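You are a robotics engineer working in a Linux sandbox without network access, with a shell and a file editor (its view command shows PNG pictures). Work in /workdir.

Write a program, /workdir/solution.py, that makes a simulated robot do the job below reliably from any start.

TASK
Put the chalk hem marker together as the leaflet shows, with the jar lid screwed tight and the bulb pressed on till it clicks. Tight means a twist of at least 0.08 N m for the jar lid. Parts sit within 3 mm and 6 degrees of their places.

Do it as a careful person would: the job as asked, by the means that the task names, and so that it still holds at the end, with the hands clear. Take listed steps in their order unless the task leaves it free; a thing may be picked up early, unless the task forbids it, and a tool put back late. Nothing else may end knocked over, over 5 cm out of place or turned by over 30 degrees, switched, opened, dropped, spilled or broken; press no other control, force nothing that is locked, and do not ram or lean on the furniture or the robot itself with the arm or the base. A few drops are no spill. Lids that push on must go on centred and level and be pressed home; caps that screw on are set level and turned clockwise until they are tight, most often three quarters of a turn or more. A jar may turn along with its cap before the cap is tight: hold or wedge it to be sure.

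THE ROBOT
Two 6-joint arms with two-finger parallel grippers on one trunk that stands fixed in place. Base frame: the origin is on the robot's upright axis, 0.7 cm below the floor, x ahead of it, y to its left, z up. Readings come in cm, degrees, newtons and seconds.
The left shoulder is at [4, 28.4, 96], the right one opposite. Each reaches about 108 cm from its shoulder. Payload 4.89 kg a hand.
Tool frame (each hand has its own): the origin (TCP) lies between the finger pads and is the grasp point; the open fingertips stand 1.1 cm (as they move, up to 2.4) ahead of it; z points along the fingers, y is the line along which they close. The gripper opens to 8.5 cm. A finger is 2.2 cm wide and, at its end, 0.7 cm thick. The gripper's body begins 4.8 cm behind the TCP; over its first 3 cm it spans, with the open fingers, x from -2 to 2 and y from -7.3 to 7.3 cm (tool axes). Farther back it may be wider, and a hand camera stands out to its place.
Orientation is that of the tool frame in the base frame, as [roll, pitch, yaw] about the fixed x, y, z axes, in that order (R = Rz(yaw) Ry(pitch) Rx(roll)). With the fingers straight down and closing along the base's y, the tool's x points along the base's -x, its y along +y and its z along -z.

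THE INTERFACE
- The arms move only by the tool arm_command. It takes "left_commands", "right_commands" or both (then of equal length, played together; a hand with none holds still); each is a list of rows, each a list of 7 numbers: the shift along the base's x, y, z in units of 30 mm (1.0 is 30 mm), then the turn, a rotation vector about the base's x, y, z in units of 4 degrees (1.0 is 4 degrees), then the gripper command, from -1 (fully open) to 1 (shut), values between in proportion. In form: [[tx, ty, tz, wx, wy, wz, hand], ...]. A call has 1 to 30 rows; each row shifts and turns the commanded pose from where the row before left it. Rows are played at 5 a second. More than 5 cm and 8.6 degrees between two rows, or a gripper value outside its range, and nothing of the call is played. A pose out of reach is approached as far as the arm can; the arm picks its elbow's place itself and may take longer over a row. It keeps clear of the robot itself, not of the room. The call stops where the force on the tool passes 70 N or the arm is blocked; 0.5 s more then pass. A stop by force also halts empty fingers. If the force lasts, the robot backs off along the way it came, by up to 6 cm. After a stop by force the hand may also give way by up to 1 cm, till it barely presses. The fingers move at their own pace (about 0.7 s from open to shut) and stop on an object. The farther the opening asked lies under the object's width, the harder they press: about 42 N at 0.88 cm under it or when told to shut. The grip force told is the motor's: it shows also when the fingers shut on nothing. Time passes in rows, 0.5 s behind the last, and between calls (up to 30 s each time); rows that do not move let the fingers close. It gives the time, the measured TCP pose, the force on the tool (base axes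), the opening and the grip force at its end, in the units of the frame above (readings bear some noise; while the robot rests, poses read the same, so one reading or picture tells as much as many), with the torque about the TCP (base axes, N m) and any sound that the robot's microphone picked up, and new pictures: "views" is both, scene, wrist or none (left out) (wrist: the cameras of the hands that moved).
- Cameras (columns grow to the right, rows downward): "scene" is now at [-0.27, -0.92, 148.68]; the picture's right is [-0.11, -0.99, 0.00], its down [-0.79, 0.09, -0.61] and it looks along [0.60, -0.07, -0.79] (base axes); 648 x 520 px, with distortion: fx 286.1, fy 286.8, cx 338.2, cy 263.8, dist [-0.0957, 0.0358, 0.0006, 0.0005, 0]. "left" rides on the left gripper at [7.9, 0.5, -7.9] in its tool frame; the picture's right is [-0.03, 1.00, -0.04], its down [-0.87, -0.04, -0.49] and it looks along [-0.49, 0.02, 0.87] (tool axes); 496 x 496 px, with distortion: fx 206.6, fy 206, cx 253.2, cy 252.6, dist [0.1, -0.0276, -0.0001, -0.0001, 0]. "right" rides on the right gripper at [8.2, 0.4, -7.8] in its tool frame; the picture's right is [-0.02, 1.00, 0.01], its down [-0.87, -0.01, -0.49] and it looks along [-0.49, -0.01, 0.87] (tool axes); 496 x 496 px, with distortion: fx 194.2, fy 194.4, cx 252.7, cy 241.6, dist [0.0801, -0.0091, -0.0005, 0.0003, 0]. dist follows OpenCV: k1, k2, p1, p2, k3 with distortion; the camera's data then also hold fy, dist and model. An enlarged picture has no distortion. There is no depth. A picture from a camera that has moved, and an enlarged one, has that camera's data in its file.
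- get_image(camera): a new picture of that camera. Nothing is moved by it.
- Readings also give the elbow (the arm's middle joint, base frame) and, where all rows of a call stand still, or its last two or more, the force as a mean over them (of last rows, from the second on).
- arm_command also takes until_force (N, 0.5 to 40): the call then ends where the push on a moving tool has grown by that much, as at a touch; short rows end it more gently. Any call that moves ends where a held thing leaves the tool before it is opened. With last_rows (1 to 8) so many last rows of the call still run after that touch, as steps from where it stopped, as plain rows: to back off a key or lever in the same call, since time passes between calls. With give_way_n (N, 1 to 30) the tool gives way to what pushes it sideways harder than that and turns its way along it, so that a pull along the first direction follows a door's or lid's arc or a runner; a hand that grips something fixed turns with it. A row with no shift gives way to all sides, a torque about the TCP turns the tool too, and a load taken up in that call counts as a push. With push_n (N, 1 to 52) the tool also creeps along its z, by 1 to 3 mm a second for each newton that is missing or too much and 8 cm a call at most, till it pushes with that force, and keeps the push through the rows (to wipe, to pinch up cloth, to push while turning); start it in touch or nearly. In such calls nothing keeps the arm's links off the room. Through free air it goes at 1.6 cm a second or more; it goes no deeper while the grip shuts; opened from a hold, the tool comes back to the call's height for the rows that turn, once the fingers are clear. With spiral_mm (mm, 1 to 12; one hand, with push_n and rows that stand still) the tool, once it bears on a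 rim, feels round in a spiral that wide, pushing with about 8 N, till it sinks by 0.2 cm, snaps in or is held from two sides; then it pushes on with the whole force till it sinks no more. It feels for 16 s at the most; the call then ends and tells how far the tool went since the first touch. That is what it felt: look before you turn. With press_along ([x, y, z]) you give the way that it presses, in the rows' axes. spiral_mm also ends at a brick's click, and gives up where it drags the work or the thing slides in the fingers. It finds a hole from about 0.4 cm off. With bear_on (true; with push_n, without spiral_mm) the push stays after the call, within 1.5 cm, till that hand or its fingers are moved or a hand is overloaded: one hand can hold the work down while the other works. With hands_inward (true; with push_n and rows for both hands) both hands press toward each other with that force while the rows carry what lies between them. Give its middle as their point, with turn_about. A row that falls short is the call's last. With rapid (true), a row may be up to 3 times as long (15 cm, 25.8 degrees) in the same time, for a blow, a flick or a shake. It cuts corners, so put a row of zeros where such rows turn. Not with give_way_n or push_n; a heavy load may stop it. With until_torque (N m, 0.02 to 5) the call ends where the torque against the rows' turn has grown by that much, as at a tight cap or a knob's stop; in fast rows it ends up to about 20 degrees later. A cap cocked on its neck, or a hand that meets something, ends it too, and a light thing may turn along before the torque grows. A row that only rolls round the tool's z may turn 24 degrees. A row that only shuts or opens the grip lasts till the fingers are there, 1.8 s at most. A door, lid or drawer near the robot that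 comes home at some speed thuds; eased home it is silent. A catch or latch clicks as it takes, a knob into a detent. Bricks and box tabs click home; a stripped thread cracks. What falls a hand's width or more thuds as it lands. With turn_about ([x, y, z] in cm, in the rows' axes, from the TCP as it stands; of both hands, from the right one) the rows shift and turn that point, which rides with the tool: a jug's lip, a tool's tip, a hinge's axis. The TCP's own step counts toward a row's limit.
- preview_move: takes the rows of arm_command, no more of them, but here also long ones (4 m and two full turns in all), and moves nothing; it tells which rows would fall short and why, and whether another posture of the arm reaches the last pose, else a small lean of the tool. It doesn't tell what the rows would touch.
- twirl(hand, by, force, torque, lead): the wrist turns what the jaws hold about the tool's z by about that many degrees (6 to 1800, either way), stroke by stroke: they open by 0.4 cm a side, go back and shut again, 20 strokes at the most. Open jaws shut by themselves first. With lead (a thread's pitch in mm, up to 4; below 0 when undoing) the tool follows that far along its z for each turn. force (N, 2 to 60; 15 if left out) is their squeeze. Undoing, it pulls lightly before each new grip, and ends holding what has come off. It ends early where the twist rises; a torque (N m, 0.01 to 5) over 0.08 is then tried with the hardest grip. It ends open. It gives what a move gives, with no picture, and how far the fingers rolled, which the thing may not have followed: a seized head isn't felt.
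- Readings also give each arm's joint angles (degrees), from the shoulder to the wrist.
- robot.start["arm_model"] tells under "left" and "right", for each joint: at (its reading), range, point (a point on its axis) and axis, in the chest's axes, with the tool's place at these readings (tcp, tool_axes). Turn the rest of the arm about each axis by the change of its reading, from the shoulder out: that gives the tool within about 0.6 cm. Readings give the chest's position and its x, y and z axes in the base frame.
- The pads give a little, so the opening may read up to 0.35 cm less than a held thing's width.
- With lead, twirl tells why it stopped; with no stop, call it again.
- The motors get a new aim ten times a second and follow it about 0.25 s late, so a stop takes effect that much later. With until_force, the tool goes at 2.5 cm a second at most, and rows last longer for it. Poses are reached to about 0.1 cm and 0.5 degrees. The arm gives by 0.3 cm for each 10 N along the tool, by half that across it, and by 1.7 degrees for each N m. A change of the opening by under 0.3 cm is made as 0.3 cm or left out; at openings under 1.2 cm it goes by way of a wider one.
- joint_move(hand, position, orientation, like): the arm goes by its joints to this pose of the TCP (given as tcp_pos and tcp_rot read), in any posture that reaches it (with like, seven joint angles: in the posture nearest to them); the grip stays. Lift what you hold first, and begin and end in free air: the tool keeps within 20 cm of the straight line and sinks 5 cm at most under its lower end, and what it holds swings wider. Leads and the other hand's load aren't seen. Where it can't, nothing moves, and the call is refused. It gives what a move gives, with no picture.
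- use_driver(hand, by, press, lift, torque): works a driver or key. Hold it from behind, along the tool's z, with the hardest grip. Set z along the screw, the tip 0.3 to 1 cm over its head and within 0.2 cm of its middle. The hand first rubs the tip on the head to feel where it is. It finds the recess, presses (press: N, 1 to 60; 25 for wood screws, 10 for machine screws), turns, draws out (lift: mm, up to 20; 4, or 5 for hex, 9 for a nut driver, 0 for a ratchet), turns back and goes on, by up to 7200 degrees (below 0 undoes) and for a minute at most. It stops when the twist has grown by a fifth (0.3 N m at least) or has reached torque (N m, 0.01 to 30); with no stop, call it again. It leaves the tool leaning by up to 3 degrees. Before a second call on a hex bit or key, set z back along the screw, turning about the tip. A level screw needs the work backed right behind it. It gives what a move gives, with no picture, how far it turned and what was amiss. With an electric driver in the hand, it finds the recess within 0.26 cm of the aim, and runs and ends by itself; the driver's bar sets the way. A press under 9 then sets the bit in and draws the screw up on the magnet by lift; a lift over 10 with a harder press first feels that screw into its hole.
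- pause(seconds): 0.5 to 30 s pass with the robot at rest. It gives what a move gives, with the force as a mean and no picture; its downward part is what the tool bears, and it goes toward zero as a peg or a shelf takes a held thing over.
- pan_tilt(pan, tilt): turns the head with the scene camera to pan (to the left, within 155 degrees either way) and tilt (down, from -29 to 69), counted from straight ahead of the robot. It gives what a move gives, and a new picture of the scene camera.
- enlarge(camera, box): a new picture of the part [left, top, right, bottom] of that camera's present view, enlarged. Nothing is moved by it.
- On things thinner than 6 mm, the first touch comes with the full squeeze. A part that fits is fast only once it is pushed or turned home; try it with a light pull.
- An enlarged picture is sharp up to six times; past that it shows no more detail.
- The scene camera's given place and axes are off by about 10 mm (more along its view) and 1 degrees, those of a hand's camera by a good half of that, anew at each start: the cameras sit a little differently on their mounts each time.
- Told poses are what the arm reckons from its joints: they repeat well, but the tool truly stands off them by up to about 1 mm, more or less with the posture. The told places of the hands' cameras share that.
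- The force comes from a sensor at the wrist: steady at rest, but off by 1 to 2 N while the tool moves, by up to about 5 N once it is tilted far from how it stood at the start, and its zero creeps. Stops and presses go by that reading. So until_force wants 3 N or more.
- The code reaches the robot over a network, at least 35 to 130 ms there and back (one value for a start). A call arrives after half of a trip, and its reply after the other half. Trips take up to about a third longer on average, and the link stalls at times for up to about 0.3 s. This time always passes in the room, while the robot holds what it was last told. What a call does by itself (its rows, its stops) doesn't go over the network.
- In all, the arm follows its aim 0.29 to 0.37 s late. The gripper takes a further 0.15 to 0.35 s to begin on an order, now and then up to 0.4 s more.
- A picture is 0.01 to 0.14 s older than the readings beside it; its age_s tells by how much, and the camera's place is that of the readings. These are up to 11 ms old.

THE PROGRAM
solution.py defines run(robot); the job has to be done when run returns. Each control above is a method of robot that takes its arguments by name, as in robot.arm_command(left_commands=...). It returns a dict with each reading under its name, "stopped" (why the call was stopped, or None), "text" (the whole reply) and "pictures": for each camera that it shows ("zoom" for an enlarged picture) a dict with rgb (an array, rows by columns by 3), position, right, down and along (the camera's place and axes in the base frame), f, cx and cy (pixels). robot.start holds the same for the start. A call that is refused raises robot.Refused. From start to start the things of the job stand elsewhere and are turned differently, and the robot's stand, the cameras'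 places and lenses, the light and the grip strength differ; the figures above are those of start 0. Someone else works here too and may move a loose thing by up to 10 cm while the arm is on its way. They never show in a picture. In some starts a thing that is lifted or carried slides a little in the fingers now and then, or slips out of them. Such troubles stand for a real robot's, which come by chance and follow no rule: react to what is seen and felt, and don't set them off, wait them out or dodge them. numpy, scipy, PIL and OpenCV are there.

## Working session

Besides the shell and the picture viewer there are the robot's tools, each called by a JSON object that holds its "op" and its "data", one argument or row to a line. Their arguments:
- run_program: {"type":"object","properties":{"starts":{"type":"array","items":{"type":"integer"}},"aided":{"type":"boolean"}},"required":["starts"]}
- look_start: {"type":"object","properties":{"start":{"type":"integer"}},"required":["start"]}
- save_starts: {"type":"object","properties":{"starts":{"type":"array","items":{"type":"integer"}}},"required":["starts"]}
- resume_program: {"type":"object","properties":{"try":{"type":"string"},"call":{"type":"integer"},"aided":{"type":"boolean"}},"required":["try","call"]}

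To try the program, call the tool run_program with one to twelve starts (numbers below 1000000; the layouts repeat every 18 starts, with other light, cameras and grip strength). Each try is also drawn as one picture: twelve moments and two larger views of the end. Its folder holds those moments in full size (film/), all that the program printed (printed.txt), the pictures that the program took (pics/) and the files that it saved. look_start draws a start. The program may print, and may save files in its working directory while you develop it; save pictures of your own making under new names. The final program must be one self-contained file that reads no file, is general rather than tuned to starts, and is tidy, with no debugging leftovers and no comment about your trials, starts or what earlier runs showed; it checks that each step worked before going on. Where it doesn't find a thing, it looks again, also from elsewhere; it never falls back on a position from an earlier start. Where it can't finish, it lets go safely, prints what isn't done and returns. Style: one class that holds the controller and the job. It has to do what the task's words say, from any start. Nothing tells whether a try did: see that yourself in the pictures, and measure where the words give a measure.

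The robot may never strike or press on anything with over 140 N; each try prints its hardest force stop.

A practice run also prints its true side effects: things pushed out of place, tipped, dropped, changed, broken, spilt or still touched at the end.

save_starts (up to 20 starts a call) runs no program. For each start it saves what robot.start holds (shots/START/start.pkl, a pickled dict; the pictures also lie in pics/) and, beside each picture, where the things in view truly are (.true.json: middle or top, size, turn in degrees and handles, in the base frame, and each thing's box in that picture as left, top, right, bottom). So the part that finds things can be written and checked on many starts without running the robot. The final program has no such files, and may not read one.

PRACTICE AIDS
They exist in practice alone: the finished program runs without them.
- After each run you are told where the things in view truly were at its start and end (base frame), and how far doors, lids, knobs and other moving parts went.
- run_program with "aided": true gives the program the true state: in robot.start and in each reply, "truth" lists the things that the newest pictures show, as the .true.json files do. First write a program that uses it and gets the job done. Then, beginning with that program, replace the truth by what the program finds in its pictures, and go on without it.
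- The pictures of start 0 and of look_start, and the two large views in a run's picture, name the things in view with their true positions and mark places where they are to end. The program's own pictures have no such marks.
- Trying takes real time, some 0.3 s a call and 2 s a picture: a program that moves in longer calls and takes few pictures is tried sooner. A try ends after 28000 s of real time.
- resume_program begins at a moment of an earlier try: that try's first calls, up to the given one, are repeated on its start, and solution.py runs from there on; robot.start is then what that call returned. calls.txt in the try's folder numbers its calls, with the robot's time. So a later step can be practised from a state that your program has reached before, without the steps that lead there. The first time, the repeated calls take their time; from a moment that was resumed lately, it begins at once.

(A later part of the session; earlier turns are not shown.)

```bash
cd /workdir && sed -n 1,400p src/c_job.py
```

```text
from b_vision import *
#>>>


# ---------------------------------------------------------------- the job

USUAL_TABLE = 74.
APPROACH = 5.5
GIVE = .04
ANYWHERE = [1, 1, 1, 4, 4, 10, 0]
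AS_GRIPPED = [.15, .05, .15, .4, .5, .4, 0]
SLID = [.3, .1, .3, .6, 4, .6, 0]
IN_STACK = [.4, .4, .06, .5, .5, 4, 0]
ON_AXIS = [.4, .4, .4, .3, .3, 4, 0]
TIGHT = .135
MOST_TROUBLES = 12


class HemMarkerJob:
    """The controller and the job. A step that goes wrong raises RuntimeError and is tried again."""

    def __init__(self, robot):
        self.robot = robot
        self.readings = dict(robot.start)
        self.pictures = dict(robot.start['pictures'])
        self.mounts = {hand: inv(self.tool(hand)) @ camera_pose(self.pictures[hand]) for hand in SIDE}
        self.lenses = {camera: Record(error=np.zeros(6), sureness=np.diag([1, 1, .3, 4, 4, 4]), checks=0)
                       for camera in self.pictures}
        self.opening = dict.fromkeys(SIDE, WIDEST)
        self.things = {}
        self.decoys = []
        self.source = None
        self.size = 1.
        self.table = USUAL_TABLE
        self.bench = None
        self.room = None
        self.done = 0
        self.clicked = False

    # ------------------------------------------------------------ readings

    def call(self, control, **arguments):
        try:
            reply = getattr(self.robot, control)(**arguments)
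        except self.robot.Refused as refusal:
            raise RuntimeError(f'{control} was refused: {refusal}') from refusal
        self.readings.update(reply)
        sounds = ' '.join(line for line in reply['text'].splitlines() if line.startswith('heard'))
        self.clicked |= 'snap' in sounds or 'click' in sounds
        return reply

    def tool(self, hand):
        turned = Rotation.from_euler('xyz', self.readings[f'{hand}_tcp_rot'], degrees=True)
        return pose(self.readings[f'{hand}_tcp_pos'], turned.as_matrix())

    def width(self, hand):
        return self.readings[f'{hand}_width']

    def load(self, hand):
        return next((thing for thing in self.things.values() if thing.hand == hand), None)

    def obstacles(self, but=None):
        return [thing for thing in self.things.values()
                if not thing.hand and thing.model is not but and thing.model is not REST]

    def screens(self):
        """The things that may hide others from a camera."""
        return [thing for thing in self.things.values() if thing.model is not LEAFLET and thing.model is not REST]

    def note(self, thing):
        self.things[thing.model.name] = thing
        return thing

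    # ------------------------------------------------------------ moving

    def play(self, hand, path, **options):
        """Leads the tool through the poses. Returns whether it was stopped on the way."""
        poses = [self.tool(hand), *path]
        squeeze = 1 - 2 * self.opening[hand] / WIDEST
        rows = [np.r_[(B - A)[:3, 3] / 3, turn_vector(B[:3, :3] @ A[:3, :3].T) / 4, squeeze].tolist()
                for A, B in zip(poses, poses[1:])]
        for first in range(0, len(rows), 30):
            reply = self.call('arm_command', **{f'{hand}_commands': rows[first:first + 30]}, **options)
            load = self.load(hand)
            if load and ('left the tool' in (reply['stopped'] or '') or self.width(hand) < .5):
                self.note(altered(load, T=self.tool(hand) @ load.T, hand=None))
                raise RuntimeError(f'the {load.model.name} slipped out of the fingers')
            if reply['stopped']:
                return True
        return False

    def wait(self, hand, rows, **options):
        return self.play(hand, [self.tool(hand)] * rows, **options)

    def jaws(self, hand, opening):
        self.opening[hand] = min(opening, WIDEST)
        self.wait(hand, 3)

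    def follow(self, hand, path):
        stopped = self.play(hand, path + path[-1:])
        if not stopped and norm((self.tool(hand) - path[-1])[:3, 3]) > .4:
            stopped = self.play(hand, straight(self.tool(hand), path[-1], .5))
        if stopped or norm((self.tool(hand) - path[-1])[:3, 3]) > 1:
            raise RuntimeError(f'the {hand} arm did not get where it was sent')

    def glide(self, hand, goal, step=1.):
        self.follow(hand, straight(self.tool(hand), goal, step))

    def feel(self, hand, goal, step, force=6):
        """Goes toward the goal till something is touched. Returns whether something was."""
        return self.play(hand, straight(self.tool(hand), goal, step), until_force=force)

    def clearance(self, hand, T, opening, things):
        """The balls of the arm and its load at this pose, and how far they stay from the things and the robot."""
        load, own = self.load(hand), robot_balls(hand)
        carried = np.vstack([part_balls(load), hand_balls(opening)]) if load else hand_balls(opening)
        balls = np.vstack([moved_balls(T, carried), arm_balls(hand, arm_joints(hand, T))])
        bulk = balls[balls[:, 3] > 2]
        apart = norm(bulk[:, None, :3] - own[:, :3], axis=2) - bulk[:, 3:] - own[:, 3]
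        return balls, min(gap(balls, things), apart.min())

    def path_margin(self, hand, path):
        """By how much a path is clearer than it need be; near its ends it may be as tight as they are."""
        things, gaps = self.obstacles() + self.leaflet_row(), []
        for T in path:
            balls, least = self.clearance(hand, T, round(self.width(hand), 1), things)
            gaps.append(min(least, (balls[:, 2] - balls[:, 3]).min() - self.table - 2))
        run = np.cumsum([0] + [norm(carry(A, 8 * X) - carry(B, 8 * X)) for A, B in zip(path, path[1:])])
        needed = np.minimum(gaps[0] + .15 * run, gaps[-1] + .15 * (run[-1] - run)) - .4
        return (gaps - needed.clip(max=3)).min()

    def travel(self, hand, goal):
        """Takes the tool to the goal on the lowest way that is clear of everything."""
        start, paths = self.tool(hand), [(-np.inf, None)]
        for stations in ways(hand, start, goal, self.load(hand)):
            if path := route(hand, stations):
                paths.append((self.path_margin(hand, [start] + path), path))
                if paths[-1][0] >= 0:
                    break
        margin, path = max(paths, key=lambda way: way[0])
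        if margin < -1.5:
            raise RuntimeError(f'the {hand} arm has no clear way')
        self.follow(hand, path)

    def park(self, hands=SIDE):
        for hand in hands:
            parked = arm_posture(hand, PARKED)[0]
            if norm((self.tool(hand) - parked)[:3, 3]) > 2:
                self.travel(hand, parked)

    def bring(self, hand, goal):
        """Travels with an empty hand, the other out of its way, and has its camera ready there."""
        self.park(set(SIDE) - {hand})
        self.travel(hand, goal)
        self.calibrate(hand)

    # ------------------------------------------------------------ choosing poses

    def leaflet_row(self):
        """Where the neighbours' leaflets may stand: in line with this job's."""
        return [altered(thing, model=LEAFLET_ROW) for thing in self.things.values() if thing.model is LEAFLET]

    def strain(self, hand, T, opening, things):
        """What speaks against this pose; infinite if the arm cannot take it."""
        joints = arm_joints(hand, T)
        if joints is None or leeway(joints) < 5:
            return np.inf
        balls, least = self.clearance(hand, T, opening, things)
        heights = balls[:, 2] - balls[:, 3] - self.table
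        if least < -.1 or (heights < .12 + .3 * balls[:, 3]).any():
            return np.inf
        cost = 1 / (least + .25) + max(0, 3 - leeway(joints) / 7) + (5 - gap(balls, self.leaflet_row())) / 2
        if self.room is not None and heights.min() < 3:
            low, rests = balls[heights < 3], [thing for thing in self.things.values() if thing.model is REST]
            cost += np.clip(1 + low[:, 3] - plan_values(self.room, low), 0, 1).mean() * 4
            cost += max(0, .8 - gap(low, rests)) * 4
        return cost

    def handling(self, hand, tools, width, things):
        """Of these poses, the best at which to grip or let go, with the opening to use there."""
        options = [Record(cost=np.inf)]
        for (index, T), (play, cost) in product(tools, ((.8, 0), (.35, 1))):
            cost += (angle(T[:3, 2], -Z) / 40) ** 2 + self.strain(hand, T, width + 2 * play, things)
            if cost < min(option.cost for option in options):
                cost += self.strain(hand, T @ pose(-APPROACH * Z), width + 2 * play, things) / 2
                cost += np.abs(arm_joints(hand, T) - self.joints(hand)).max() / 150
                options.append(Record(cost=cost, T=T, index=index, opening=width + 2 * play))
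        return min(options, key=lambda option: option.cost)

    def joints(self, hand):
        return np.delete(self.readings[f'{hand}_joint angles'], 2)

    def carries(self, thing, goals, lean):
        """The ways to take the thing and hold it at one of the goal poses, best first."""
        def usable(poses, grasp, most):
            tools = enumerate(T @ grasp.T for T in poses)
            return [(k, T) for k, T in tools if abs(T[2, 1]) < .4 and -T[2, 2] > np.cos(np.radians(most))]

        plans, others, starts = [], self.obstacles(thing.model), spun(thing.T, thing.model)
        for grasp in grasps(thing.model, thing.size):
            picks, places = usable(starts, grasp, 68), usable(goals, grasp, lean)
            for hand in SIDE if picks and places else ():
                pick = self.handling(hand, picks, grasp.width, others)
                place = self.handling(hand, places if pick.cost < np.inf else [], grasp.width, others)
                if place.cost < np.inf:
                    cost = grasp.cost + pick.cost + place.cost - 1.5 * alike(self.tool(hand), pick.T, 16, 12)
                    plans.append(Record(hand=hand, grasp=grasp, pick=pick, place=place, cost=cost))
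        return sorted(plans, key=lambda plan: plan.cost)

    def homes(self, step):
        """The poses in which the step's part sits right."""
        return spun(self.things[step.seat.name].T @ pose(step.place * self.size), step.part)

    def free_spots(self, thing):
        """Bare places on the job's part of the table, in easy reach of both hands."""
        spots = np.mgrid[-45:46:2, -45:46:2, 0:1].reshape(3, -1).T + np.r_[self.bench.mean(0), self.table]
        outside = -np.array([cv2.pointPolygonTest(self.bench, tuple(spot[:2]), True) for spot in spots])
        spots = spots[outside < 4]
        room = np.minimum(plan_values(self.room, spots),
                          [10 + gap(np.r_[spot + Z, 10][None], self.obstacles(thing.model)) for spot in spots])
        far = np.max([norm((spots - shoulder(hand))[:, :2], axis=1) for hand in SIDE], axis=0)
        merit = np.minimum(room, thing.model.radius + 6) - (far - 78).clip(0) / 3
        chosen = []
        for k in np.argsort(-merit):
            if room[k] > thing.model.radius + 1 and all(norm(spots[k] - other) > 8 for other in chosen):
                chosen.append(spots[k])
        return chosen[:5]

    def choose(self, step):
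        """How to take the part: straight to its seat, or else first to a better place or lie on the table."""
        thing, homes = self.things[step.part.name], self.homes(step)
        direct = self.carries(thing, [thing.T] if self.engaged(step) else homes, step.lean)
        if direct:
            return altered(direct[0], direct=True)
        for up, _ in thing.model.lies:
            relays = []
            for spot in self.free_spots(thing):
                goals = [resting(thing.model, self.size, self.table, up, yaw, spot) for yaw in range(0, 360, 45)]
                for plan in self.carries(thing, [goal.T for goal in goals], 65)[:2]:
                    relays.append(altered(plan, direct=False))
                    if self.carries(goals[plan.place.index], homes, step.lean):
                        return relays[-1]
            if relays:
                return relays[0]
        raise RuntimeError(f'no hand can take the {step.part.name} where it lies')

    def lookouts(self, point, distance, count, hands=SIDE):
        """A hand, and poses from which its camera sees the point from different sides."""
        options = []
        for hand, lean, yaw in product(hands, (0, 20, 40), range(0, 360, 45)):
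            R = turn(np.cross(point - shoulder(hand), Z), lean) @ turn(Z, yaw) @ DOWN
            T = pose(point - R @ (2, 0, distance), R)
            cost = self.strain(hand, T, WIDEST, self.obstacles())
            if cost < np.inf:
                cost += np.abs(arm_joints(hand, T) - self.joints(hand)).max() / 150
                options.append(Record(cost=cost, hand=hand, T=T, eye=(T @ self.mounts[hand])[:3, 3]))
        chosen = []
        for option in sorted(options, key=lambda option: option.cost):
            if all(option.hand == other.hand and norm(option.eye - other.eye) > 8 for other in chosen):
                chosen.append(option)
        return chosen[:count]

    def viewpoint(self, hand, T, thing, point, other):
        """A pose beside T from which the camera sees the thing round a point, and not as from the other pose."""
        ahead, across, opening = np.cross(T[:3, 1], -Z), T[:3, 1], round(self.width(hand), 1)
        carried = [body(make(opening), np.eye(4)) for make in (finger_pads, finger_links)]
        carried += [thing for thing in self.things.values() if thing.hand == hand]
        options = [(100, within_reach(hand, T))]
        for forth, side in ((0, 0), (-6, 0), (4, 0), (0, 5), (0, -5), (-4, 4), (-4, -4)):
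            near = pose(forth * ahead + side * across) @ T
            camera = near @ self.mounts[hand]
            sight = point - camera[:3, 3]
            screens = [altered(screen, T=near @ screen.T) for screen in carried]
            cost = self.strain(hand, near, opening, self.obstacles()) + max(0, angle(sight, camera[:3, 2]) - 28) / 3
            cost -= min(angle(sight, point - (other @ self.mounts[hand])[:3, 3]), 30) / 8
            options.append((cost - 5 * in_sight(thing, point, camera[:3, 3], screens), near))
        return min(options, key=lambda option: option[0])[1]

    # ------------------------------------------------------------ looking

    def look(self, camera, point, radius):
        """An enlarged view of what lies within radius of a point."""
        picture = self.pictures[camera]
        sight = point - picture['position']
        if camera == 'scene' and angle(sight, picture['along']) > 20:
            pan, tilt = np.degrees(np.arctan2(sight[1], sight[0])), min(angle(sight, Z) - 90, 68)
            picture = self.call('pan_tilt', pan=float(pan), tilt=float(tilt))['pictures'][camera]
            self.pictures[camera] = picture
        told = self.tool(camera) @ self.mounts[camera] if camera in SIDE else camera_pose(picture)
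        local = carry(inv(told), point) - self.lenses[camera].error[:3]
        optics = np.array([[picture['f'], 0, picture['cx']], [0, picture['f'], picture['cy']], [0, 0, 1]])
        spot = cv2.projectPoints(local[None], np.zeros(3), np.zeros(3), optics, np.array(picture['dist'], float))[0]
        extent = np.array(picture['rgb'].shape[1::-1])
        half = extent * np.clip(picture['f'] * radius / local[2] / extent[1], 1 / 12, 1 / 2)
        spot = spot.ravel().clip(half, extent - half)
        reply = self.call('enlarge', camera=camera, box=[int(round(v)) for v in (*(spot - half), *(spot + half))])
        return make_view(reply['pictures']['zoom'], self.lenses[camera], {hand: self.tool(hand) for hand in SIDE},
                         {hand: self.width(hand) for hand in SIDE})

    def calibrate(self, hand):
        """Learns how a hand's camera really sits, from pictures of its own finger pads."""
        lens, opening = self.lenses[hand], self.opening[hand]
        if lens.checks:
            return
        for width in (3.3, 5.5, 4.4, 2.4):
            self.jaws(hand, width)
            view = self.look(hand, self.tool(hand)[:3, 3], 7.5)
            pads = body(finger_pads(self.width(hand)), np.eye(4), hand=hand, loose=[.01, .03, .01, 0, 0, 0, .005])
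            to_camera, fits = frame_of(view, pads)[:3, :3], []
            depths = sorted(np.arange(-2.4, 2.5, .15), key=abs)
            guesses = [altered(pads, T=pose(depth * to_camera[2])) for depth in depths]
            for guess in [pads] if lens.checks else search(altered(view, fingers=[]), guesses, 2)[:14]:
                trial, fitted = altered(lens, error=np.r_[-to_camera @ guess.T[:3, 3], 0, 0, 0] + lens.error), altered(pads)
                fits.append((fit([altered(view, lens=trial)], [fitted], reach=.2), fitted.match))
            learnt, match = max(fits, key=lambda result: result[1])
            if match > .8:
                (lens.error, lens.sureness), lens.checks = learnt, lens.checks + 1
            if lens.checks == 2:
                break
        self.jaws(hand, opening)
        if not lens.checks:
            raise RuntimeError(f'the {hand} camera does not see its fingers clearly')

    def doubted(self, thing):
        """The thing, with less merit if a hand's camera has already missed it at that place."""
        missed = any(name == thing.model.name and norm(place - middle(thing)) < 3 for name, place in self.decoys)
        return altered(thing, merit=thing.merit - .4 * missed)

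    def spot(self, camera, shape, areas):
        """Looks for a model in the areas, each a place and a radius. Returns the best find, or None."""
        best = None
        for place, radius in areas:
            view, level = self.look(camera, place, radius), place[2]
            taken = [thing for thing in self.obstacles(shape)
                     if thing.model is LEAFLET or (thing.model is SLIDER and level < self.table + 3)]
            hints = [search(view, all_yaws(shape, self.size, level, shape.lies[0], blob), shape.radius / 2 + 1)[0]
                     for blob in blobs(view, shape, level + 1.5, taken, int(60 / shape.radius))]
            for hint in sorted((hint for hint in hints if hint.score > .5), key=lambda hint: -hint.score)[:4]:
                at = middle(lowered(view, hint, level + 1.5))
                close = self.look(camera, at, shape.radius + 4)
                thing = self.doubted(identify(close, shape, self.size, level, at, self.screens()))
                if thing.merit > (best.merit if best else shape.least):
                    hover = bottom(thing) - level
                    best = lowered(close, thing, middle(thing)[2] - hover + np.clip(hover, 0, 1.3) * (shape is POST))
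                if thing.merit > shape.least + .4:
                    return best
        return best

    def areas(self):
        """Overlapping areas that cover the job's part of the table, the likeliest first."""
        picture = self.robot.start['pictures']['scene']
        centre = picture['position'] + np.array(picture['along']) * (
            (self.table - picture['position'][2]) / picture['along'][2])
        if FOOT.name in self.things:
            centre[:2] = middle(self.things[FOOT.name])[:2]
        return [(centre + shift, 34) for shift in (0 * X, 30 * Y, -30 * Y, 25 * X, -20 * X)]

    def locate(self, shape, places=()):
        """Finds a part: at the likely places, then all over the table, by the head's camera and then a hand's."""
        areas = self.areas()
        if thing := self.spot('scene', shape, [(place, 14) for place in places] + areas):
            return self.note(thing)
        for place in [*places, *((place + areas[0][0]) / 2 for place, _ in areas)]:
            for lookout in self.lookouts(place, 26 if LEAFLET.name in self.things else 40, 1):
                self.bring(lookout.hand, lookout.T)
                self.jaws(lookout.hand, WIDEST)
                if thing := self.spot(lookout.hand, shape, [(place, 22)]):
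                    return self.note(thing)
        raise RuntimeError(f'the {shape.name} is nowhere to be seen')

    def measure_foot(self):
        """Measures the foot from close by. That gives the table's height, the parts' size and the head's aim."""
        foot = self.locate(FOOT)
        overview = self.look('scene', middle(foot), 14)
        afar = altered(foot, loose=[1, 1, .1, .1, .1, 10, .04])
        fit([overview], [afar], reach=.6)
        self.note(find_leaflet(self.look('scene', middle(foot), 60), self.table, middle(foot)))
        foot, views = altered(afar, loose=[2, 2, 2, .1, .1, 10, .02]), []
        for lookout in self.lookouts(middle(foot), 13, 3):
            self.bring(lookout.hand, lookout.T)
            views.append(self.look(lookout.hand, middle(foot), 13))
            foot = track(views[-1], foot, Z, 6, 4, [])
            learnt = fit(views, [foot], reach=.6)
        if len(views) < 2 or foot.match < .6:
            raise RuntimeError('the foot could not be measured')
        views[0].lens.error, views[0].lens.sureness = learnt
        self.size, self.table = foot.size, foot.T[2, 3]
        self.note(foot)
        self.park()
        overview = self.look('scene', middle(foot), 16)
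        seen = search(overview, [foot], 8)[0]
        overview.lens.error[:3] += (middle(foot) - middle(seen)) @ overview.told[:3, :3]
        overview.lens.error = fit([overview], [altered(foot, loose=np.zeros(7))])[0]

    def survey(self):
        """Finds the parts and what stands round them."""
        self.park()
        self.measure_foot()
        foot = self.things[FOOT.name]
        wide = self.look('scene', middle(foot), 60)
```

```bash
cd /workdir && sed -n 400,745p src/c_job.py; cat src/d_debug.py; cat build.sh; cat dev/ed.py; cat dev/rv.py; cat dev/tr.sh; ls; ls dev
```

```text
        wide = self.look('scene', middle(foot), 60)
        self.note(find_leaflet(wide, self.table, middle(foot)))
        for step in STEPS:
            self.locate(step.part)
        post = middle(self.things[POST.name])
        rest = self.spot('scene', REST, [(np.r_[post[:2], self.table], 18)])
        if rest and abs(carry(inv(rest.T), post)[1]) > 3.5:
            self.note(rest)
        self.room = free_room(wide, self.table, self.obstacles(LEAFLET))
        self.bench = cv2.convexHull(np.float32([middle(thing)[:2] for thing in self.obstacles()]))[:, 0]

    def review(self):
        """Looks afresh at the foot and at the parts still to come: any may have been moved."""
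        foot, step = self.things[FOOT.name], STEPS[self.done]
        view = self.look('scene', np.r_[self.bench.mean(0), self.table], 34)
        for shape in [FOOT] + [later.part for later in STEPS[self.done:]]:
            known = altered(self.things[shape.name], loose=ANYWHERE)
            seen = self.doubted(track(view, known, Z, 3, 1, self.screens()))
            turned = norm(turn_vector(seen.T[:3, :3] @ known.T[:3, :3].T)) > 4 and shape is FOOT
            if seen.merit > shape.least and not turned:
                continue
            below = np.r_[middle(known)[:2], self.table]
            if shape is FOOT:
                self.move_marker(self.locate(FOOT, [below]), foot)
            elif shape is step.part:
                self.locate(shape, [below, self.homes(step)[0][:3, 3]])
            else:
                self.note(self.spot('scene', shape, [(below, 16)]) or known)

    def move_marker(self, seen, foot):
        """Takes note that the foot, with all that is on it, has been moved along the table to where it is seen."""
        yaw = turn_vector(seen.T[:3, :3] @ foot.T[:3, :3].T)[2]
        motion = pose((middle(seen) - middle(foot)) * (1, 1, 0)) @ about(middle(foot), turn(Z, yaw))
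        for thing in [foot] + [self.things[step.part.name] for step in STEPS[:self.done]]:
            self.note(altered(thing, T=motion @ thing.T))

    def take_stock(self):
        """After trouble: goes back over parts that have come off, and sees if the next is in its seat already."""
        while self.done:
            known = altered(self.things[STEPS[self.done - 1].part.name], loose=ANYWHERE)
            view = self.look('scene', middle(known), known.model.radius + 4)
            fallen = track(view, known, Z, 3, 1.5, self.screens()).match < .5 and self.spot(
                'scene', known.model, self.areas())
            if not fallen or fallen.merit < known.model.least + .3:
                break
            self.note(fallen)
            self.done -= 1
        step = STEPS[self.done]
        if not self.engaged(step):
            seated = body(step.part, self.homes(step)[0] @ pose(step.stop * Z), self.size, loose=ANYWHERE)
            view = self.look('scene', middle(seated), step.part.radius + 4)
            if self.doubted(track(view, seated, Z, 3, 1, self.screens())).merit > step.part.least + .2:
                self.note(seated)

    # ------------------------------------------------------------ taking and leaving

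    def offset(self, step):
        """How far the part is from sitting right: sideways, above its place, and in degrees; and that place."""
        part = self.things[step.part.name]
        T = self.tool(part.hand) @ part.T if part.hand else part.T
        home = max(self.homes(step), key=lambda home: home[:3, 0] @ T[:3, 0])
        if step.part.spins > 4:
            home[:3, :3] = swing(T[:3, 2], home[:3, 2]) @ T[:3, :3]
        off = inv(home) @ T
        return Record(aside=norm(off[:2, 3]), above=off[2, 3], degrees=norm(turn_vector(off[:3, :3])), home=home)

    def engaged(self, step):
        off = self.offset(step)
        return off.aside < .5 and off.degrees < 9 and -.6 < off.above < step.entry - .15

    def approach(self, step):
        """Brings a hand before the part, measuring it from two sides on the way. Returns the plan."""
        name, views, plan = step.part.name, [], self.choose(step)
        for _ in range(6):
            hand, before = plan.hand, plan.pick.T @ pose(-APPROACH * Z)
            known = altered(self.things[name], loose=ON_AXIS if self.engaged(step) else ANYWHERE)
            self.jaws(hand, plan.pick.opening)
            self.bring(hand, before if views else self.viewpoint(hand, pose(4 * Z) @ before, known, middle(known), before))
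            view = self.look(hand, middle(known), step.part.radius + (2 if views else 3.5))
            thing = track(view, known, Z, 30 / step.part.radius, 1 if views else 2.5, self.screens())
            if not views and not self.engaged(step):
                level = self.table if bottom(known) < self.table + 2 else bottom(known)
                rival = identify(view, step.part, self.size, level, middle(known), self.screens())
                thing = rival if rival.merit > thing.merit + .05 else thing
            if thing.merit < step.part.least - .15:
                self.decoys.append((name, middle(known)))
                raise RuntimeError(f'the {name} is not where it was')
            unmoved = views and views[-1].lens is view.lens and norm(middle(thing) - middle(known)) < .8
            views = views[-1:] + [view] if unmoved else [view]
            fit(views, [thing], self.screens())
            self.note(thing)
            plan = self.choose(step)
            if unmoved and plan.hand == hand and alike(before, plan.pick.T @ pose(-APPROACH * Z), 2.5, 20):
                return plan
        raise RuntimeError(f'the pictures of the {name} do not agree')

    def take(self, step):
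        """Grips the part where it lies. Returns the plan."""
        plan = self.approach(step)
        hand, thing = plan.hand, self.things[step.part.name]
        self.opening[hand] = plan.pick.opening
        self.glide(hand, plan.pick.T @ pose(-(APPROACH - 1) * Z))
        if self.feel(hand, plan.pick.T, .4):
            self.glide(hand, pose(.3 * Z) @ self.tool(hand))
            if norm((self.tool(hand) - plan.pick.T)[:3, 3]) > .7:
                raise RuntimeError(f'the fingers met something on their way to the {step.part.name}')
        self.jaws(hand, 0)
        self.wait(hand, 2)
        if abs(self.width(hand) - plan.grasp.width) > (1.5 if step.part is BULB else .4):
            self.jaws(hand, max(plan.pick.opening, self.width(hand) + 1))
            raise RuntimeError(f'the fingers did not close on the {step.part.name} as they should')
        held = inv(self.tool(hand)) @ plan.pick.T @ inv(plan.grasp.T)
        self.note(altered(thing, T=held, hand=hand))
        self.source = plan.pick
        return plan

    def let_go(self, hand, opening):
        """Opens the fingers and draws them back along their length."""
        if load := self.load(hand):
            self.note(altered(load, T=self.tool(hand) @ load.T, hand=None))
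        self.jaws(hand, opening)
        self.glide(hand, within_reach(hand, self.tool(hand) @ pose(-(APPROACH + 2) * Z)))

    def lift(self, hand, height):
        self.glide(hand, within_reach(hand, pose(height * Z) @ self.tool(hand)), .7)

    def put_down(self, hand, site):
        """Sets the load on the table, by touch, at a pose that was planned for it."""
        self.travel(hand, within_reach(hand, pose(3 * Z) @ site.T))
        if not self.feel(hand, pose(Z) @ site.T, .3):
            self.feel(hand, pose(-.6 * Z) @ site.T, .15, 4)
        self.let_go(hand, site.opening)

    # ------------------------------------------------------------ fitting parts

    def tool_at(self, step, home, height):
        """The tool's pose that holds the part this high above its place."""
        return home @ pose(height * Z) @ inv(self.things[step.part.name].T)

    def in_fingers(self, view, gripped, width):
        """How a part of this width lies in the fingers: as it was gripped, unless it has clearly slid."""
        share = (self.width(gripped.hand) + .17) / width
        shown = altered(gripped, model=squashed(gripped.model, share)) if share < .97 else gripped
        still = best_fit(view, [altered(shown, loose=AS_GRIPPED)], self.screens())
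        slid = track(view, altered(shown, loose=SLID), Y, 15, 1.5, self.screens())
        return altered(slid if slid.merit > still.merit + .17 else still, model=gripped.model)

    def line_up(self, step, plan, from_aside):
        """Holds the part just over its seat, by pictures that show them both."""
        hand, views, seat = plan.hand, [], None
        gripped, known = self.things[step.part.name], altered(self.things[step.seat.name], loose=IN_STACK)
        for _ in range(5):
            home = self.homes(step)[plan.place.index]
            over, opening = self.tool_at(step, home, step.entry + 1.2), carry(home, step.entry * Z)
            if from_aside and not views:
                over = self.viewpoint(hand, pose(1.5 * Z) @ over, known, opening, over)
            self.travel(hand, over)
            held = carry(self.tool(hand), middle(gripped))
            view = self.look(hand, (held + opening) / 2, norm(held - opening) / 2 + 5)
            views = views[:1] + [view] if from_aside else [view]
            seat = seat or track(view, known, Z, 4, 2, self.screens())
            if seat.match < .5:
                raise RuntimeError(f'the {step.seat.name} is not where it was')
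            fit(views, [self.note(altered(seat))], self.screens(), .3)
            if len(views) > from_aside:
                part, off = self.note(self.in_fingers(view, gripped, plan.grasp.width)), self.offset(step)
                if part.match > .5 and off.aside < .4 and off.degrees < 3 and off.above > step.entry + .4:
                    return
        raise RuntimeError(f'the {step.part.name} could not be lined up with the {step.seat.name}')

    def press(self, hand, axis, force):
        """Pushes against the axis with this force, then eases off by as much as the arm has given."""
        self.wait(hand, 8, push_n=force, press_along=(-axis).tolist())
        push = axis @ self.readings[f'{hand}_wrist_force']
        self.play(hand, [pose(axis * max(0, push - 2) * GIVE) @ self.tool(hand)] * 2)

    def enter(self, step, hand):
        """Feels the part into the mouth of its seat, trying a little to each side if it lands on the rim."""
        home, across = self.offset(step).home, self.tool(hand)[:3, 1]
        for forth, side in ((0, 0), (.2, 0), (-.2, 0), (0, .2), (0, -.2), (.4, 0), (-.4, 0)):
            aim = pose(forth * np.cross(Z, across) + side * across) @ home
            if forth or side:
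                self.lift(hand, .6)
            self.glide(hand, self.tool_at(step, aim, step.entry + .5), .4)
            self.feel(hand, self.tool_at(step, aim, step.entry - .7), .12, 5)
            inside = max(step.stop + .25, step.entry - .5)
            if self.offset(step).above > inside:
                self.press(hand, home[:3, 2], 8)
            if self.offset(step).above < inside:
                return True
        return False

    def sink(self, step, hand):
        """Pushes the part down its seat. Returns whether it is deep enough to be let go."""
        home, origin = self.offset(step).home, (self.tool(hand) @ self.load(hand).T)[:3, 3]
        aim = home @ pose(carry(inv(home), origin) * (1, 1, 0))
        for _ in range(6):
            before = self.offset(step).above
            if before > step.stop + 1:
                self.feel(hand, self.tool_at(step, aim, step.stop + .4), .25, 7)
            self.feel(hand, self.tool_at(step, aim, step.stop - .5), .12, 5)
            self.press(hand, home[:3, 2], 10)
            above = self.offset(step).above
            if above < step.stop + .1 or above > before - .3:
                break
        return step.stop - .9 < above < max(step.stop + .3, step.entry - 1)

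    def click_on(self, step, hand):
        """Presses the bulb on, harder each time, till it clicks. Returns False if a click is missing."""
        for force in (18, 26, 34, 43, 52):
            if step.part is not BULB or self.clicked:
                return True
            self.press(hand, self.offset(step).home[:3, 2], force)
        return self.clicked

    def insert(self, step, plan):
        """Carries the part to its seat and pushes it in."""
        hand, self.clicked = plan.hand, False
        for from_aside in (step.blind, True):
            self.line_up(step, plan, from_aside)
            if self.enter(step, hand) and self.sink(step, hand) and self.click_on(step, hand):
                return
            self.lift(hand, step.entry + 1.5 - self.offset(step).above)
        raise RuntimeError(f'the {step.part.name} does not go in')

    def inspect(self, step, hand):
        """Measures, from two sides, how the part sits that the hand has just let go."""
        part = altered(self.things[step.part.name], loose=[.3, .3, .3, 2, 2, 4, 0])
        seat, here = altered(self.things[step.seat.name], loose=IN_STACK), self.tool(hand)
        origin, radius = part.T[:3, 3], min(step.part.radius, step.seat.radius) + 5
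        views = [self.look(hand, origin + Z, radius)]
        self.travel(hand, self.viewpoint(hand, pose(Z) @ here, part, origin, here))
        views.append(self.look(hand, origin + Z, radius))
        seated = altered(part, T=self.offset(step).home @ pose(step.stop * Z))
        part = max((best_fit(view, [part, seated], self.screens()) for view in views), key=lambda thing: thing.merit)
        if part.match < .45:
            raise RuntimeError(f'the {step.part.name} is not seen on the {step.seat.name}')
        fit(views, [self.note(part), self.note(seat)], self.screens())
        off = self.offset(step)
        if off.degrees < 6 and step.part.spins > 2:
            part.T = about(middle(part), swing(part.T[:3, 2], seat.T[:3, 2])) @ part.T
        return off

    def put_in(self, step):
        """Takes the part from wherever it is and puts it in its seat; one that is in it already is pressed home."""
        for _ in range(4):
            plan = self.take(step)
            if plan.direct:
                break
            self.lift(plan.hand, 3)
            self.put_down(plan.hand, plan.place)
        else:
            raise RuntimeError(f'the {step.part.name} cannot be carried to its place')
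        hand, again = plan.hand, self.engaged(step)
        if again:
            self.sink(step, hand)
            self.click_on(step, hand)
        else:
            self.lift(hand, 4)
            self.insert(step, plan)
        self.let_go(hand, plan.place.opening)
        off = self.inspect(step, hand)
        if off.aside > .45 or off.above > step.stop + (.5 if again else .3) or off.degrees > (9 if again else 6):
            raise RuntimeError(f'the {step.part.name} does not sit right')

    def twist(self, hand):
        return -self.tool(hand)[:3, 2] @ self.readings[f'{hand}_torque']

    def screw_tight(self, step):
        """Runs the lid down its thread, then tightens it by feel while pressing the marker to the table."""
        plan = self.take(altered(step, lean=8))
        hand, lid = plan.hand, self.things[LID.name]
        self.note(altered(lid, T=self.tool(hand) @ lid.T, hand=None))
        home = self.offset(step).home
        for by in (300, 900):
            self.call('twirl', hand=hand, by=by, force=20, torque=.06, lead=3)
            self.jaws(hand, plan.pick.opening)
            height = (self.tool(hand) - home @ plan.grasp.T)[:3, 3] @ home[:3, 2]
            self.feel(hand, self.tool(hand) @ pose((height - .05) * Z), .15)
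        self.note(altered(lid, T=home, hand=None))
        self.jaws(hand, 0)
        self.wait(hand, 3)
        zero = self.twist(hand)
        for _ in range(20):
            ahead = self.tool(hand) @ pose(R=turn(Z, 2))
            self.play(hand, [ahead] * 3, push_n=6)
            if self.twist(hand) - zero > TIGHT:
                break
        twist = self.twist(hand) - zero
        self.let_go(hand, plan.pick.opening)
        off = self.inspect(step, hand)
        if twist < TIGHT or off.above > .3 or off.degrees > 6:
            raise RuntimeError('the lid is not screwed down')
        print(f'The lid is tight at {twist:.2f} N m.')

    # ------------------------------------------------------------ the whole job

    def stand_back(self):
        """Sets down what is carried, and frees and parks both hands."""
        for hand in SIDE:
            if self.load(hand) and not self.engaged(STEPS[self.done]):
                self.lift(hand, 2)
                self.put_down(hand, self.source)
            elif self.tool(hand)[2, 3] < self.table + 35:
                self.let_go(hand, max(self.width(hand) + 1.2 * (self.opening[hand] == 0), 3))
        self.park()

    def advance(self):
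        """Does the next step."""
        self.park()
        if self.bench is None:
            self.survey()
        else:
            self.review()
        step = STEPS[self.done]
        if step.part is not LID or not self.engaged(step):
            self.put_in(step)
        if step.part is LID:
            self.screw_tight(step)
        print(f'The {step.part.name} is on the {step.seat.name}.')
        self.done += 1

    def succeeds(self, action):
        try:
            action()
        except (RuntimeError, ValueError, cv2.error) as trouble:
            print(f'Trouble: {trouble}.')
            return False
        return True

    def run(self):
        troubles = 0
        while self.done < len(STEPS) and troubles < MOST_TROUBLES:
            if not self.succeeds(self.advance):
                troubles += 1
                if not any(self.succeeds(self.stand_back) for _ in range(3)):
                    break
                if self.bench is not None:
                    self.succeeds(self.take_stock)
        self.succeeds(self.park)
        if self.done < len(STEPS):
            print('Not done:', ', '.join(step.part.name for step in STEPS[self.done:]))


def run(robot):
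    HemMarkerJob(robot).run()
from c_job import *
#>>>
import pickle, time, traceback
np.set_printoptions(precision=2, suppress=True, linewidth=200)
NAMES = {'foot': 'hem marker foot', 'post': 'ruled post', 'slider': 'nozzle slider', 'jar': 'chalk jar', 'lid': 'jar lid', 'bulb': 'puffer bulb', 'post rest': 'post rest'}
LOG = []; VIEWS = []; JOB = []; FITS = []
def log(*a): LOG.append(f"{JOB[0].readings['t']:6.1f} #{JOB[0].n} " + ' '.join(f'{x:.2f}' if isinstance(x, float) else str(x) for x in a))
def brief(t): return dict(name=t.model.name, T=t.T.copy(), size=t.size, hand=t.hand, loose=t.loose, match=t.match, merit=getattr(t, 'merit', 0))
def err(t, view=None):
    tr = (VIEWS[view.k]['truth'] if view else JOB[0].truth).get(NAMES.get(t.model.name))
    if not tr: return ''
    T = ((view.tools[t.hand] if view else JOB[0].tool(t.hand)) @ t.T) if t.hand else t.T
    return f"err {carry(T, t.model.middle * t.size) - tr['centre']} tilt {angle(T[:3, 2], Z):.1f}/{tr['tilt']} yaw {np.degrees(np.arctan2(T[1, 0], T[0, 0])):.1f}/{tr['yaw']}"
def wrap(name):
    f = globals()[name]
    def g(view, *a):
        g.depth[0] += 1; r = f(view, *a); g.depth[0] -= 1
        if not g.depth[0]:
            log(f'  {name} v{view.k}', r.model.name, 'merit', float(r.merit), 'match', float(r.match), middle(r), 'up', r.T[2, :3], err(r, view)); VIEWS[view.k]['fits'].append(brief(r))
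        return r
    g.depth = DEPTH; globals()[name] = g
DEPTH = [0]
for n in ('track', 'identify', 'find_leaflet', 'best_fit'): wrap(n)
class Debug(HemMarkerJob):
    n = 0
    def call(self, control, **a):
        self.n += 1; r = super().call(control, **a)
        if control == 'enlarge': self.truth = {}
        for t in r.get('truth') or []: self.truth[t['name']] = t
        if control == 'enlarge':
            p = dict(r['pictures']['zoom']); p['rgb'] = cv2.imencode('.png', p['rgb'])[1]
            p.update(cam=a['camera'], tcps={h: self.tool(h) for h in SIDE}, widths={h: self.width(h) for h in SIDE}, truth=dict(self.truth), things={k: brief(t) for k, t in self.things.items()}, fits=[], lens=dict(vars(altered(self.lenses[a['camera']], error=self.lenses[a['camera']].error.copy()))), table=self.table, size=self.size); VIEWS.append(p)
        heard = [l for l in r['text'].splitlines() if l.startswith('heard')]
        o = {k: v for k, v in a.items() if 'commands' not in k and k != 'press_along'}
        if control in ('arm_command', 'twirl') and (o or r['stopped'] or heard):
            h = a.get('hand') or ('left' if 'left_commands' in a else 'right'); s = ''
            if self.load(h) and self.done < 5: off = self.offset(STEPS[self.done]); s = f'above {off.above:.2f} aside {off.aside:.2f}'
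            log('   ', control, o, (r['stopped'] or '')[-45:], heard or '', self.tool(h)[:3, 3], 'F', r[h + '_wrist_force'], 'M', r[h + '_torque'], 'w', self.width(h), s, r.get('fingers rolled', ''), r.get('strokes', ''))
        return r
    def look(self, *a):
        v = super().look(*a); v.k = len(VIEWS) - 1; return v
    def note(self, t):
        log('  note', t.model.name, t.hand or '', middle(t), 'match', float(t.match), 'size', f'{t.size:.3f}', err(t)); return super().note(t)
    def calibrate(self, h):
        c = self.lenses[h].checks; super().calibrate(h)
        if not c: log('calibrated', h, self.lenses[h].checks, self.lenses[h].error)
    def choose(self, step):
        t0 = time.process_time(); p = super().choose(step)
        log('  plan', p.hand, 'direct' if p.direct else 'RELAY', 'cost', float(p.cost), float(p.pick.cost), float(p.place.cost), 'tcp', p.grasp.T[:3, 3], 'x', p.grasp.T[:3, 0], 'lean', round(angle(p.pick.T[:3, 2], -Z)), round(angle(p.place.T[:3, 2], -Z)), 'open', float(p.pick.opening), f'{time.process_time() - t0:.1f}s'); return p
    def inspect(self, step, hand):
        o = super().inspect(step, hand); log('INSPECT', step.part.name, 'aside', float(o.aside), 'above', float(o.above), 'deg', float(o.degrees)); return o
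    def succeeds(self, action):
        def a():
            try: action()
            except Exception as e: log('TROUBLE', str(e) if isinstance(e, RuntimeError) else traceback.format_exc(), self.width('left'), self.width('right')); raise
        return super().succeeds(a)
MOST_TROUBLES = 5
def traced(name):
    f = getattr(Debug, name)
    def g(self, *a, **k):
        log(name, *[getattr(getattr(x, 'part', x), 'name', '') for x in a], f'cpu {time.process_time():.0f}'); return f(self, *a, **k)
    setattr(Debug, name, g)
for n in ('survey', 'review', 'locate', 'take', 'line_up', 'sink', 'take_stock', 'enter', 'put_down', 'let_go', 'screw_tight'):
    if hasattr(Debug, n): traced(n)
def run(robot):
    job = Debug(robot); job.truth = {}; JOB.append(job)
    try: job.run()
    except Exception: print(traceback.format_exc()[-900:]); log(traceback.format_exc())
    print('t', job.readings['t'], 'views', len(VIEWS), 'calls', job.n, f'cpu {time.process_time():.0f}')
    open('log.txt', 'w').write('\n'.join(LOG) + '\n'); pickle.dump(VIEWS, open('views.pkl', 'wb'))
#!/bin/bash
# usage: build.sh [final]
cd /workdir
{ cat src/a_geometry.py; for f in b_vision c_job; do sed '1,/^#>>>/d' src/$f.py; done; [ "$1" = final ] || { sed '1,/^#>>>/d' src/d_debug.py; [ -n "$1" ] && cat "$1"; } ; } > solution.py
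python -m py_compile solution.py && wc -l solution.py
import re
class F:
    def __init__(s,n): s.p=f'/workdir/src/{n}.py'; s.t=open(s.p).read()
    def rep(s,a,b):
        assert s.t.count(a)==1,(s.t.count(a),a); s.t=s.t.replace(a,b); s.save()
    def fn(s,new,after=None):
        m=re.match(r'( *)def (\w+)',new); ind,name=m.groups()
        m=re.search(rf'^{ind}def {after or name}\(.*?\n(?=\n+ {{0,{len(ind)}}}\S|\Z)',s.t,re.S|re.M); assert m,name
        s.t=s.t[:m.end()]+('\n' if ind else '\n\n')+new+s.t[m.end():] if after else s.t[:m.start()]+new+s.t[m.end():]; s.save()
    def drop(s,name,ind='    '):
        m=re.search(rf'^{ind}def {name}\(.*?\n\n+(?= {{0,{len(ind)}}}\S)',s.t,re.S|re.M); s.t=s.t[:m.start()]+s.t[m.end():]; s.save()
    def save(s): open(s.p,'w').write(s.t)
A,Bv,C,D=(F(n) for n in ('a_geometry','b_vision','c_job','d_debug'))
from off import *
MODELS={m.name:m for m in (FOOT,POST,SLIDER,JAR,LID,BULB,REST,LEAFLET)}
def B(b): return altered(body(MODELS[b['name']],b['T'],b['size'],b['hand'],b['loose']),match=b['match'],merit=b['merit'])
def load(run): return pickle.load(open(glob.glob(f'/workdir/runs/{run}/views.pkl')[0],'rb'))
def view(p):
    p=dict(p); p['rgb']=cv2.imdecode(p['rgb'],1); v=V(p,Record(**p['lens'])); v.things={k:B(b) for k,b in p['things'].items()}; v.fits=[B(b) for b in p['fits']]; v.p=p
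    v.screens=[t for t in v.things.values() if t.model not in (LEAFLET,REST)] if False else [t for k,t in v.things.items() if k not in ('leaflet','post rest')]
    return v
if __name__=='__main__':
    ims=[]
    for a in sys.argv[1:]:
        if '_' in a: L=load(a); continue
        v=view(L[int(a.rstrip('r'))]); F={f.model.name:f for f in v.fits}
        im=v.rgb.copy() if a.endswith('r') else draw(v,list(F.values()) or v.screens,v.screens); cv2.putText(im,a,(5,20),0,.7,(255,255,0),2); ims.append(cv2.resize(im,(480,480*im.shape[0]//im.shape[1])))
    mosaic(ims,min(4,len(ims)))
#!/bin/bash
# tr.sh run before after [nth]
grep -v "  note" /workdir/runs/$1/log.txt | cut -c1-210 | sed "s/the row's line, as far along as the tool got/STOP/; s/arm_command //" > /tmp/l.txt
for n in $(grep -n TROUBLE /tmp/l.txt | cut -d: -f1 | sed -n "${4:-1,99}p"); do sed -n "$((n-$2)),$((n+$3))p" /tmp/l.txt; echo; done
__pycache__
build.sh
dev
mos.py
pics
runs
shots
solution.py
src
start0
base.py
cal.pkl
col.py
det.py
dims.pkl
dims.py
dims2.py
e1.py
e2.py
e2lib.py
e3.py
e4.py
e5.py
ed.py
held.py
leaf.py
off.py
pad.py
pad2.py
pad3.py
postcol.py
rect.py
rest.py
rv.py
show.py
sq.py
tr.sh
vis0.py
```

```bash
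cd /workdir && ls runs | tail -20; dev/tr.sh 015_start114 22 2 2; cat dev/off.py
```

```text
010_start108
010_start19
011_start108
011_start111
011_start112
011_start117
011_start121
011_start19
012_start19
013_start19
014_start108
014_start111
014_start112
014_start117
015_start108
015_start110
015_start111
015_start113
015_start114
015_start115
 241.2 #129     {'until_force': 5}  STOP  [50.41 13.8  87.42] F [1.1, 0.3, 2.6] M [0.14, 0.21, -0.23] w 1.73 above 1.09 aside 0.11  
 243.6 #130     {'push_n': 10}   [50.42 13.82 87.34] F [-1.0, 2.8, 7.2] M [0.13, 0.32, -0.21] w 1.73 above 1.01 aside 0.11  
 244.8 #131 let_go   cpu 56
 251.3 #136   best_fit v56 post merit 1.62 match 0.83 [50.73 12.08 85.25] up [ 0.   -0.02  1.  ] err [-0.07  0.08  0.15] tilt 1.2/0 yaw 12.7/-167.0
 251.3 #136   best_fit v57 post merit 1.61 match 0.81 [50.75 12.1  85.25] up [ 0.   -0.02  1.  ] err [-0.05  0.1   0.15] tilt 1.2/0 yaw 12.3/-167.0
 251.3 #136 INSPECT post aside 0.45 above 0.11 deg 2.48
 259.7 #138 review cpu 56
 259.7 #139   track v58 foot merit 2.00 match 0.93 [53.55 12.5  77.44] up [-0.    0.01  1.  ] err [-0.25 -0.2   0.54] tilt 0.3/0 yaw 12.3/13.0
 259.7 #139   track v58 slider merit 1.98 match 0.74 [ 75.22 -12.79  75.19] up [0.   0.01 1.  ] err [ 0.72 -0.59 -0.61] tilt 0.8/0 yaw 101.9/103.0
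 259.7 #139   track v58 jar merit 1.80 match 0.68 [78.56 14.58 77.24] up [ 0.02 -0.01  1.  ] err [ 0.16 -0.32  0.34] tilt 1.5/0 yaw 55.4/-34.0
 259.7 #139   track v58 lid merit 1.63 match 0.78 [82.21 -3.27 75.34] up [0.03 0.02 1.  ] err [ 0.71 -0.47 -0.36] tilt 2.3/0 yaw -5.5/85.0
 259.7 #139   track v58 bulb merit 1.92 match 0.88 [71.59  0.44 75.73] up [ 0.97 -0.01  0.25] err [ 0.99 -0.46 -0.57] tilt 75.5/76 yaw -4.7/-7.0
 259.7 #139 take slider cpu 57
 259.7 #139   plan right direct cost 2.46 0.90 1.56 tcp [0.   0.   2.94] x [-1.  0.  0.] lean 0 3 open 3.74 0.2s
 268.7 #142   track v59 slider merit 2.02 match 0.91 [ 74.5  -12.19  75.91] up [0.01 0.   1.  ] err [-0.    0.01  0.11] tilt 0.3/0 yaw 102.5/103.0
 268.7 #142   identify v59 slider merit 2.02 match 0.91 [ 74.5  -12.19  75.91] up [0.01 0.   1.  ] err [-0.    0.01  0.11] tilt 0.3/0 yaw 102.5/103.0
 268.7 #142   plan right direct cost 0.80 0.36 1.94 tcp [0.   0.   2.94] x [-1.  0.  0.] lean 0 3 open 3.74 0.2s
 276.9 #145   track v60 slider merit 2.10 match 0.93 [ 74.5  -12.17  75.93] up [ 0.01 -0.    1.  ] err [0.   0.03 0.13] tilt 0.3/0 yaw 102.5/103.0
 276.9 #145   plan right direct cost 0.80 0.32 1.98 tcp [0.   0.   2.94] x [-1.  0.  0.] lean 0 3 open 3.74 0.2s
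 282.2 #147     {'until_force': 6}   [ 75.42 -16.47  77.52] F [0.6, -0.3, 0.6] M [0.03, 0.08, 0.02] w 3.76   
 287.6 #150 line_up slider   cpu 63
 297.3 #153   track v61 post merit 1.14 match 0.38 [50.66 11.41 85.89] up [ 0.   -0.05  1.  ] err [-0.14 -0.59  0.79] tilt 2.7/0 yaw 10.4/-167.0
 297.3 #153 TROUBLE the post is not where it was 3.33 2.11
 299.3 #154 put_down   cpu 64
 309.3 #157     {'until_force': 6}   [ 75.52 -16.42  78.58] F [0.3, 0.1, 0.3] M [0.0, 0.02, 0.03] w 2.11 above -14.47 aside 37.42  

import sys,pickle,glob,time; sys.path[:0]=['/workdir/src','/workdir/dev']
from b_vision import *; from show import mosaic
np.set_printoptions(precision=3,suppress=True,linewidth=170)
NAMES={'foot':'hem marker foot','post':'ruled post','slider':'nozzle slider','jar':'chalk jar','lid':'jar lid','bulb':'puffer bulb','post rest':'post rest','leaflet':'leaflet'}
def new_lens(): return Record(error=np.zeros(6),sureness=np.diag(np.array([.4,.4,.8,.5,.5,.5])**-2))
def V(p,lens):
    v=make_view(p,lens,p['tcps'],p['widths']); v.rgb=p['rgb']; return v
def draw(v,things,others=()):
    im=v.rgb.copy()
    for t in things:
        sc=[o for o in (*things,*others,*v.fingers) if o.model.name!=t.model.name]
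        P,at,n=seen_edges(v,t,sc,t.model.radius/40)
        if len(at)==0: continue
        off,ok=nearest_edges(v,at,n,3); g=ok&(abs(off)<np.maximum(1,.04*v.f/P[:,2]))
        for p,k in zip(at,g): cv2.circle(im,tuple(int(x*16) for x in p),14,(0,255,0) if k else (255,0,255),-1,cv2.LINE_AA,4)
    return im
def from_truth(m,t,s,R=None):
    R=turn(Z,t['yaw'])@turn(X,-t['tilt']) if R is None else R
    return body(m,pose(t['centre']-R@m.middle*s,R),s)
```

```bash
cd /workdir && grep -n "TROUBLE" runs/015_start110/log.txt; dev/tr.sh 015_start110 14 3 2; tail -12 runs/015_start110/calls.txt | cut -c1-300
```

```text
45:  96.0 #49 TROUBLE the post slipped out of the fingers 0.00 8.52
90: 167.5 #83 TROUBLE the right arm has no clear way 3.00 3.31
92: 172.0 #85 TROUBLE the right arm has no clear way 3.00 3.31
94: 176.1 #87 TROUBLE the right arm has no clear way 3.00 3.31
96: 180.2 #89 TROUBLE the right arm has no clear way 3.00 3.31
97: 180.2 #89 TROUBLE the right arm has no clear way 3.00 3.31
 145.3 #70   track v33 foot merit 1.83 match 0.94 [58.35 11.35 75.47] up [ 0. -0.  1.] err [-0.05  0.05 -0.03] tilt 0.3/0 yaw -146.7/-147.0
 145.3 #70   best_fit v33 post merit 1.30 match 0.87 [-0.62 -0.03  2.34] up [-0.   -0.86 -0.5 ] err [0.   0.02 0.02] tilt 0.2/0 yaw 33.7/35.0
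 145.3 #70   track v33 post merit 1.30 match 0.88 [-0.59 -0.03  2.33] up [-0.01 -0.86 -0.51] err [-0.01  0.04 -0.  ] tilt 0.5/0 yaw 33.7/35.0
 145.3 #70 enter post  cpu 40
 150.1 #72     {'until_force': 5}  STOP  [59.74 14.96 87.92] F [2.0, 1.0, 2.4] M [0.1, 0.2, -0.27] w 1.73 above 3.56 aside 0.05  
 152.4 #73     {'push_n': 8}   [59.72 14.97 87.33] F [1.4, 0.8, 2.2] M [0.18, 0.19, -0.19] w 1.73 above 2.96 aside 0.03  
 153.5 #74 sink post  cpu 40
 156.4 #75     {'until_force': 7}   [59.75 14.98 84.88] F [1.6, 0.7, 1.6] M [0.16, 0.21, -0.19] w 1.73 above 0.50 aside 0.03  
 158.5 #76     {'until_force': 5}  STOP  [59.75 14.98 84.44] F [2.4, 1.0, 2.4] M [0.1, 0.21, -0.28] w 1.73 above 0.07 aside 0.03  
 160.8 #77     {'push_n': 10}   [59.75 15.   84.44] F [1.6, -0.2, 9.1] M [0.0, 0.2, -0.33] w 1.73 above 0.08 aside 0.03  
 161.9 #78 let_go   cpu 40
 167.5 #83   best_fit v34 post merit 1.58 match 0.93 [61.09 12.88 83.76] up [-0.    0.01  1.  ] err [ 0.09 -0.12  0.06] tilt 0.5/0 yaw 34.0/34.0
 167.5 #83   best_fit v35 post merit 1.62 match 0.84 [61.07 13.02 83.65] up [-0.    0.01  1.  ] err [ 0.07  0.02 -0.05] tilt 0.7/0 yaw 34.0/34.0
 167.5 #83 INSPECT post aside 0.04 above -0.06 deg 1.26
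 167.5 #83 TROUBLE the right arm has no clear way 3.00 3.31
 167.5 #83 let_go   cpu 41
 172.0 #85 TROUBLE the right arm has no clear way 3.00 3.31
 172.0 #85 let_go   cpu 41

78 161.9 s arm_command
79 163.6 s arm_command
80 166.1 s arm_command
81 166.1 s enlarge
82 167.5 s arm_command
83 167.6 s enlarge
84 169.4 s arm_command
85 172.0 s arm_command
86 173.6 s arm_command
87 176.1 s arm_command
88 177.6 s arm_command
89 180.2 s arm_command
```

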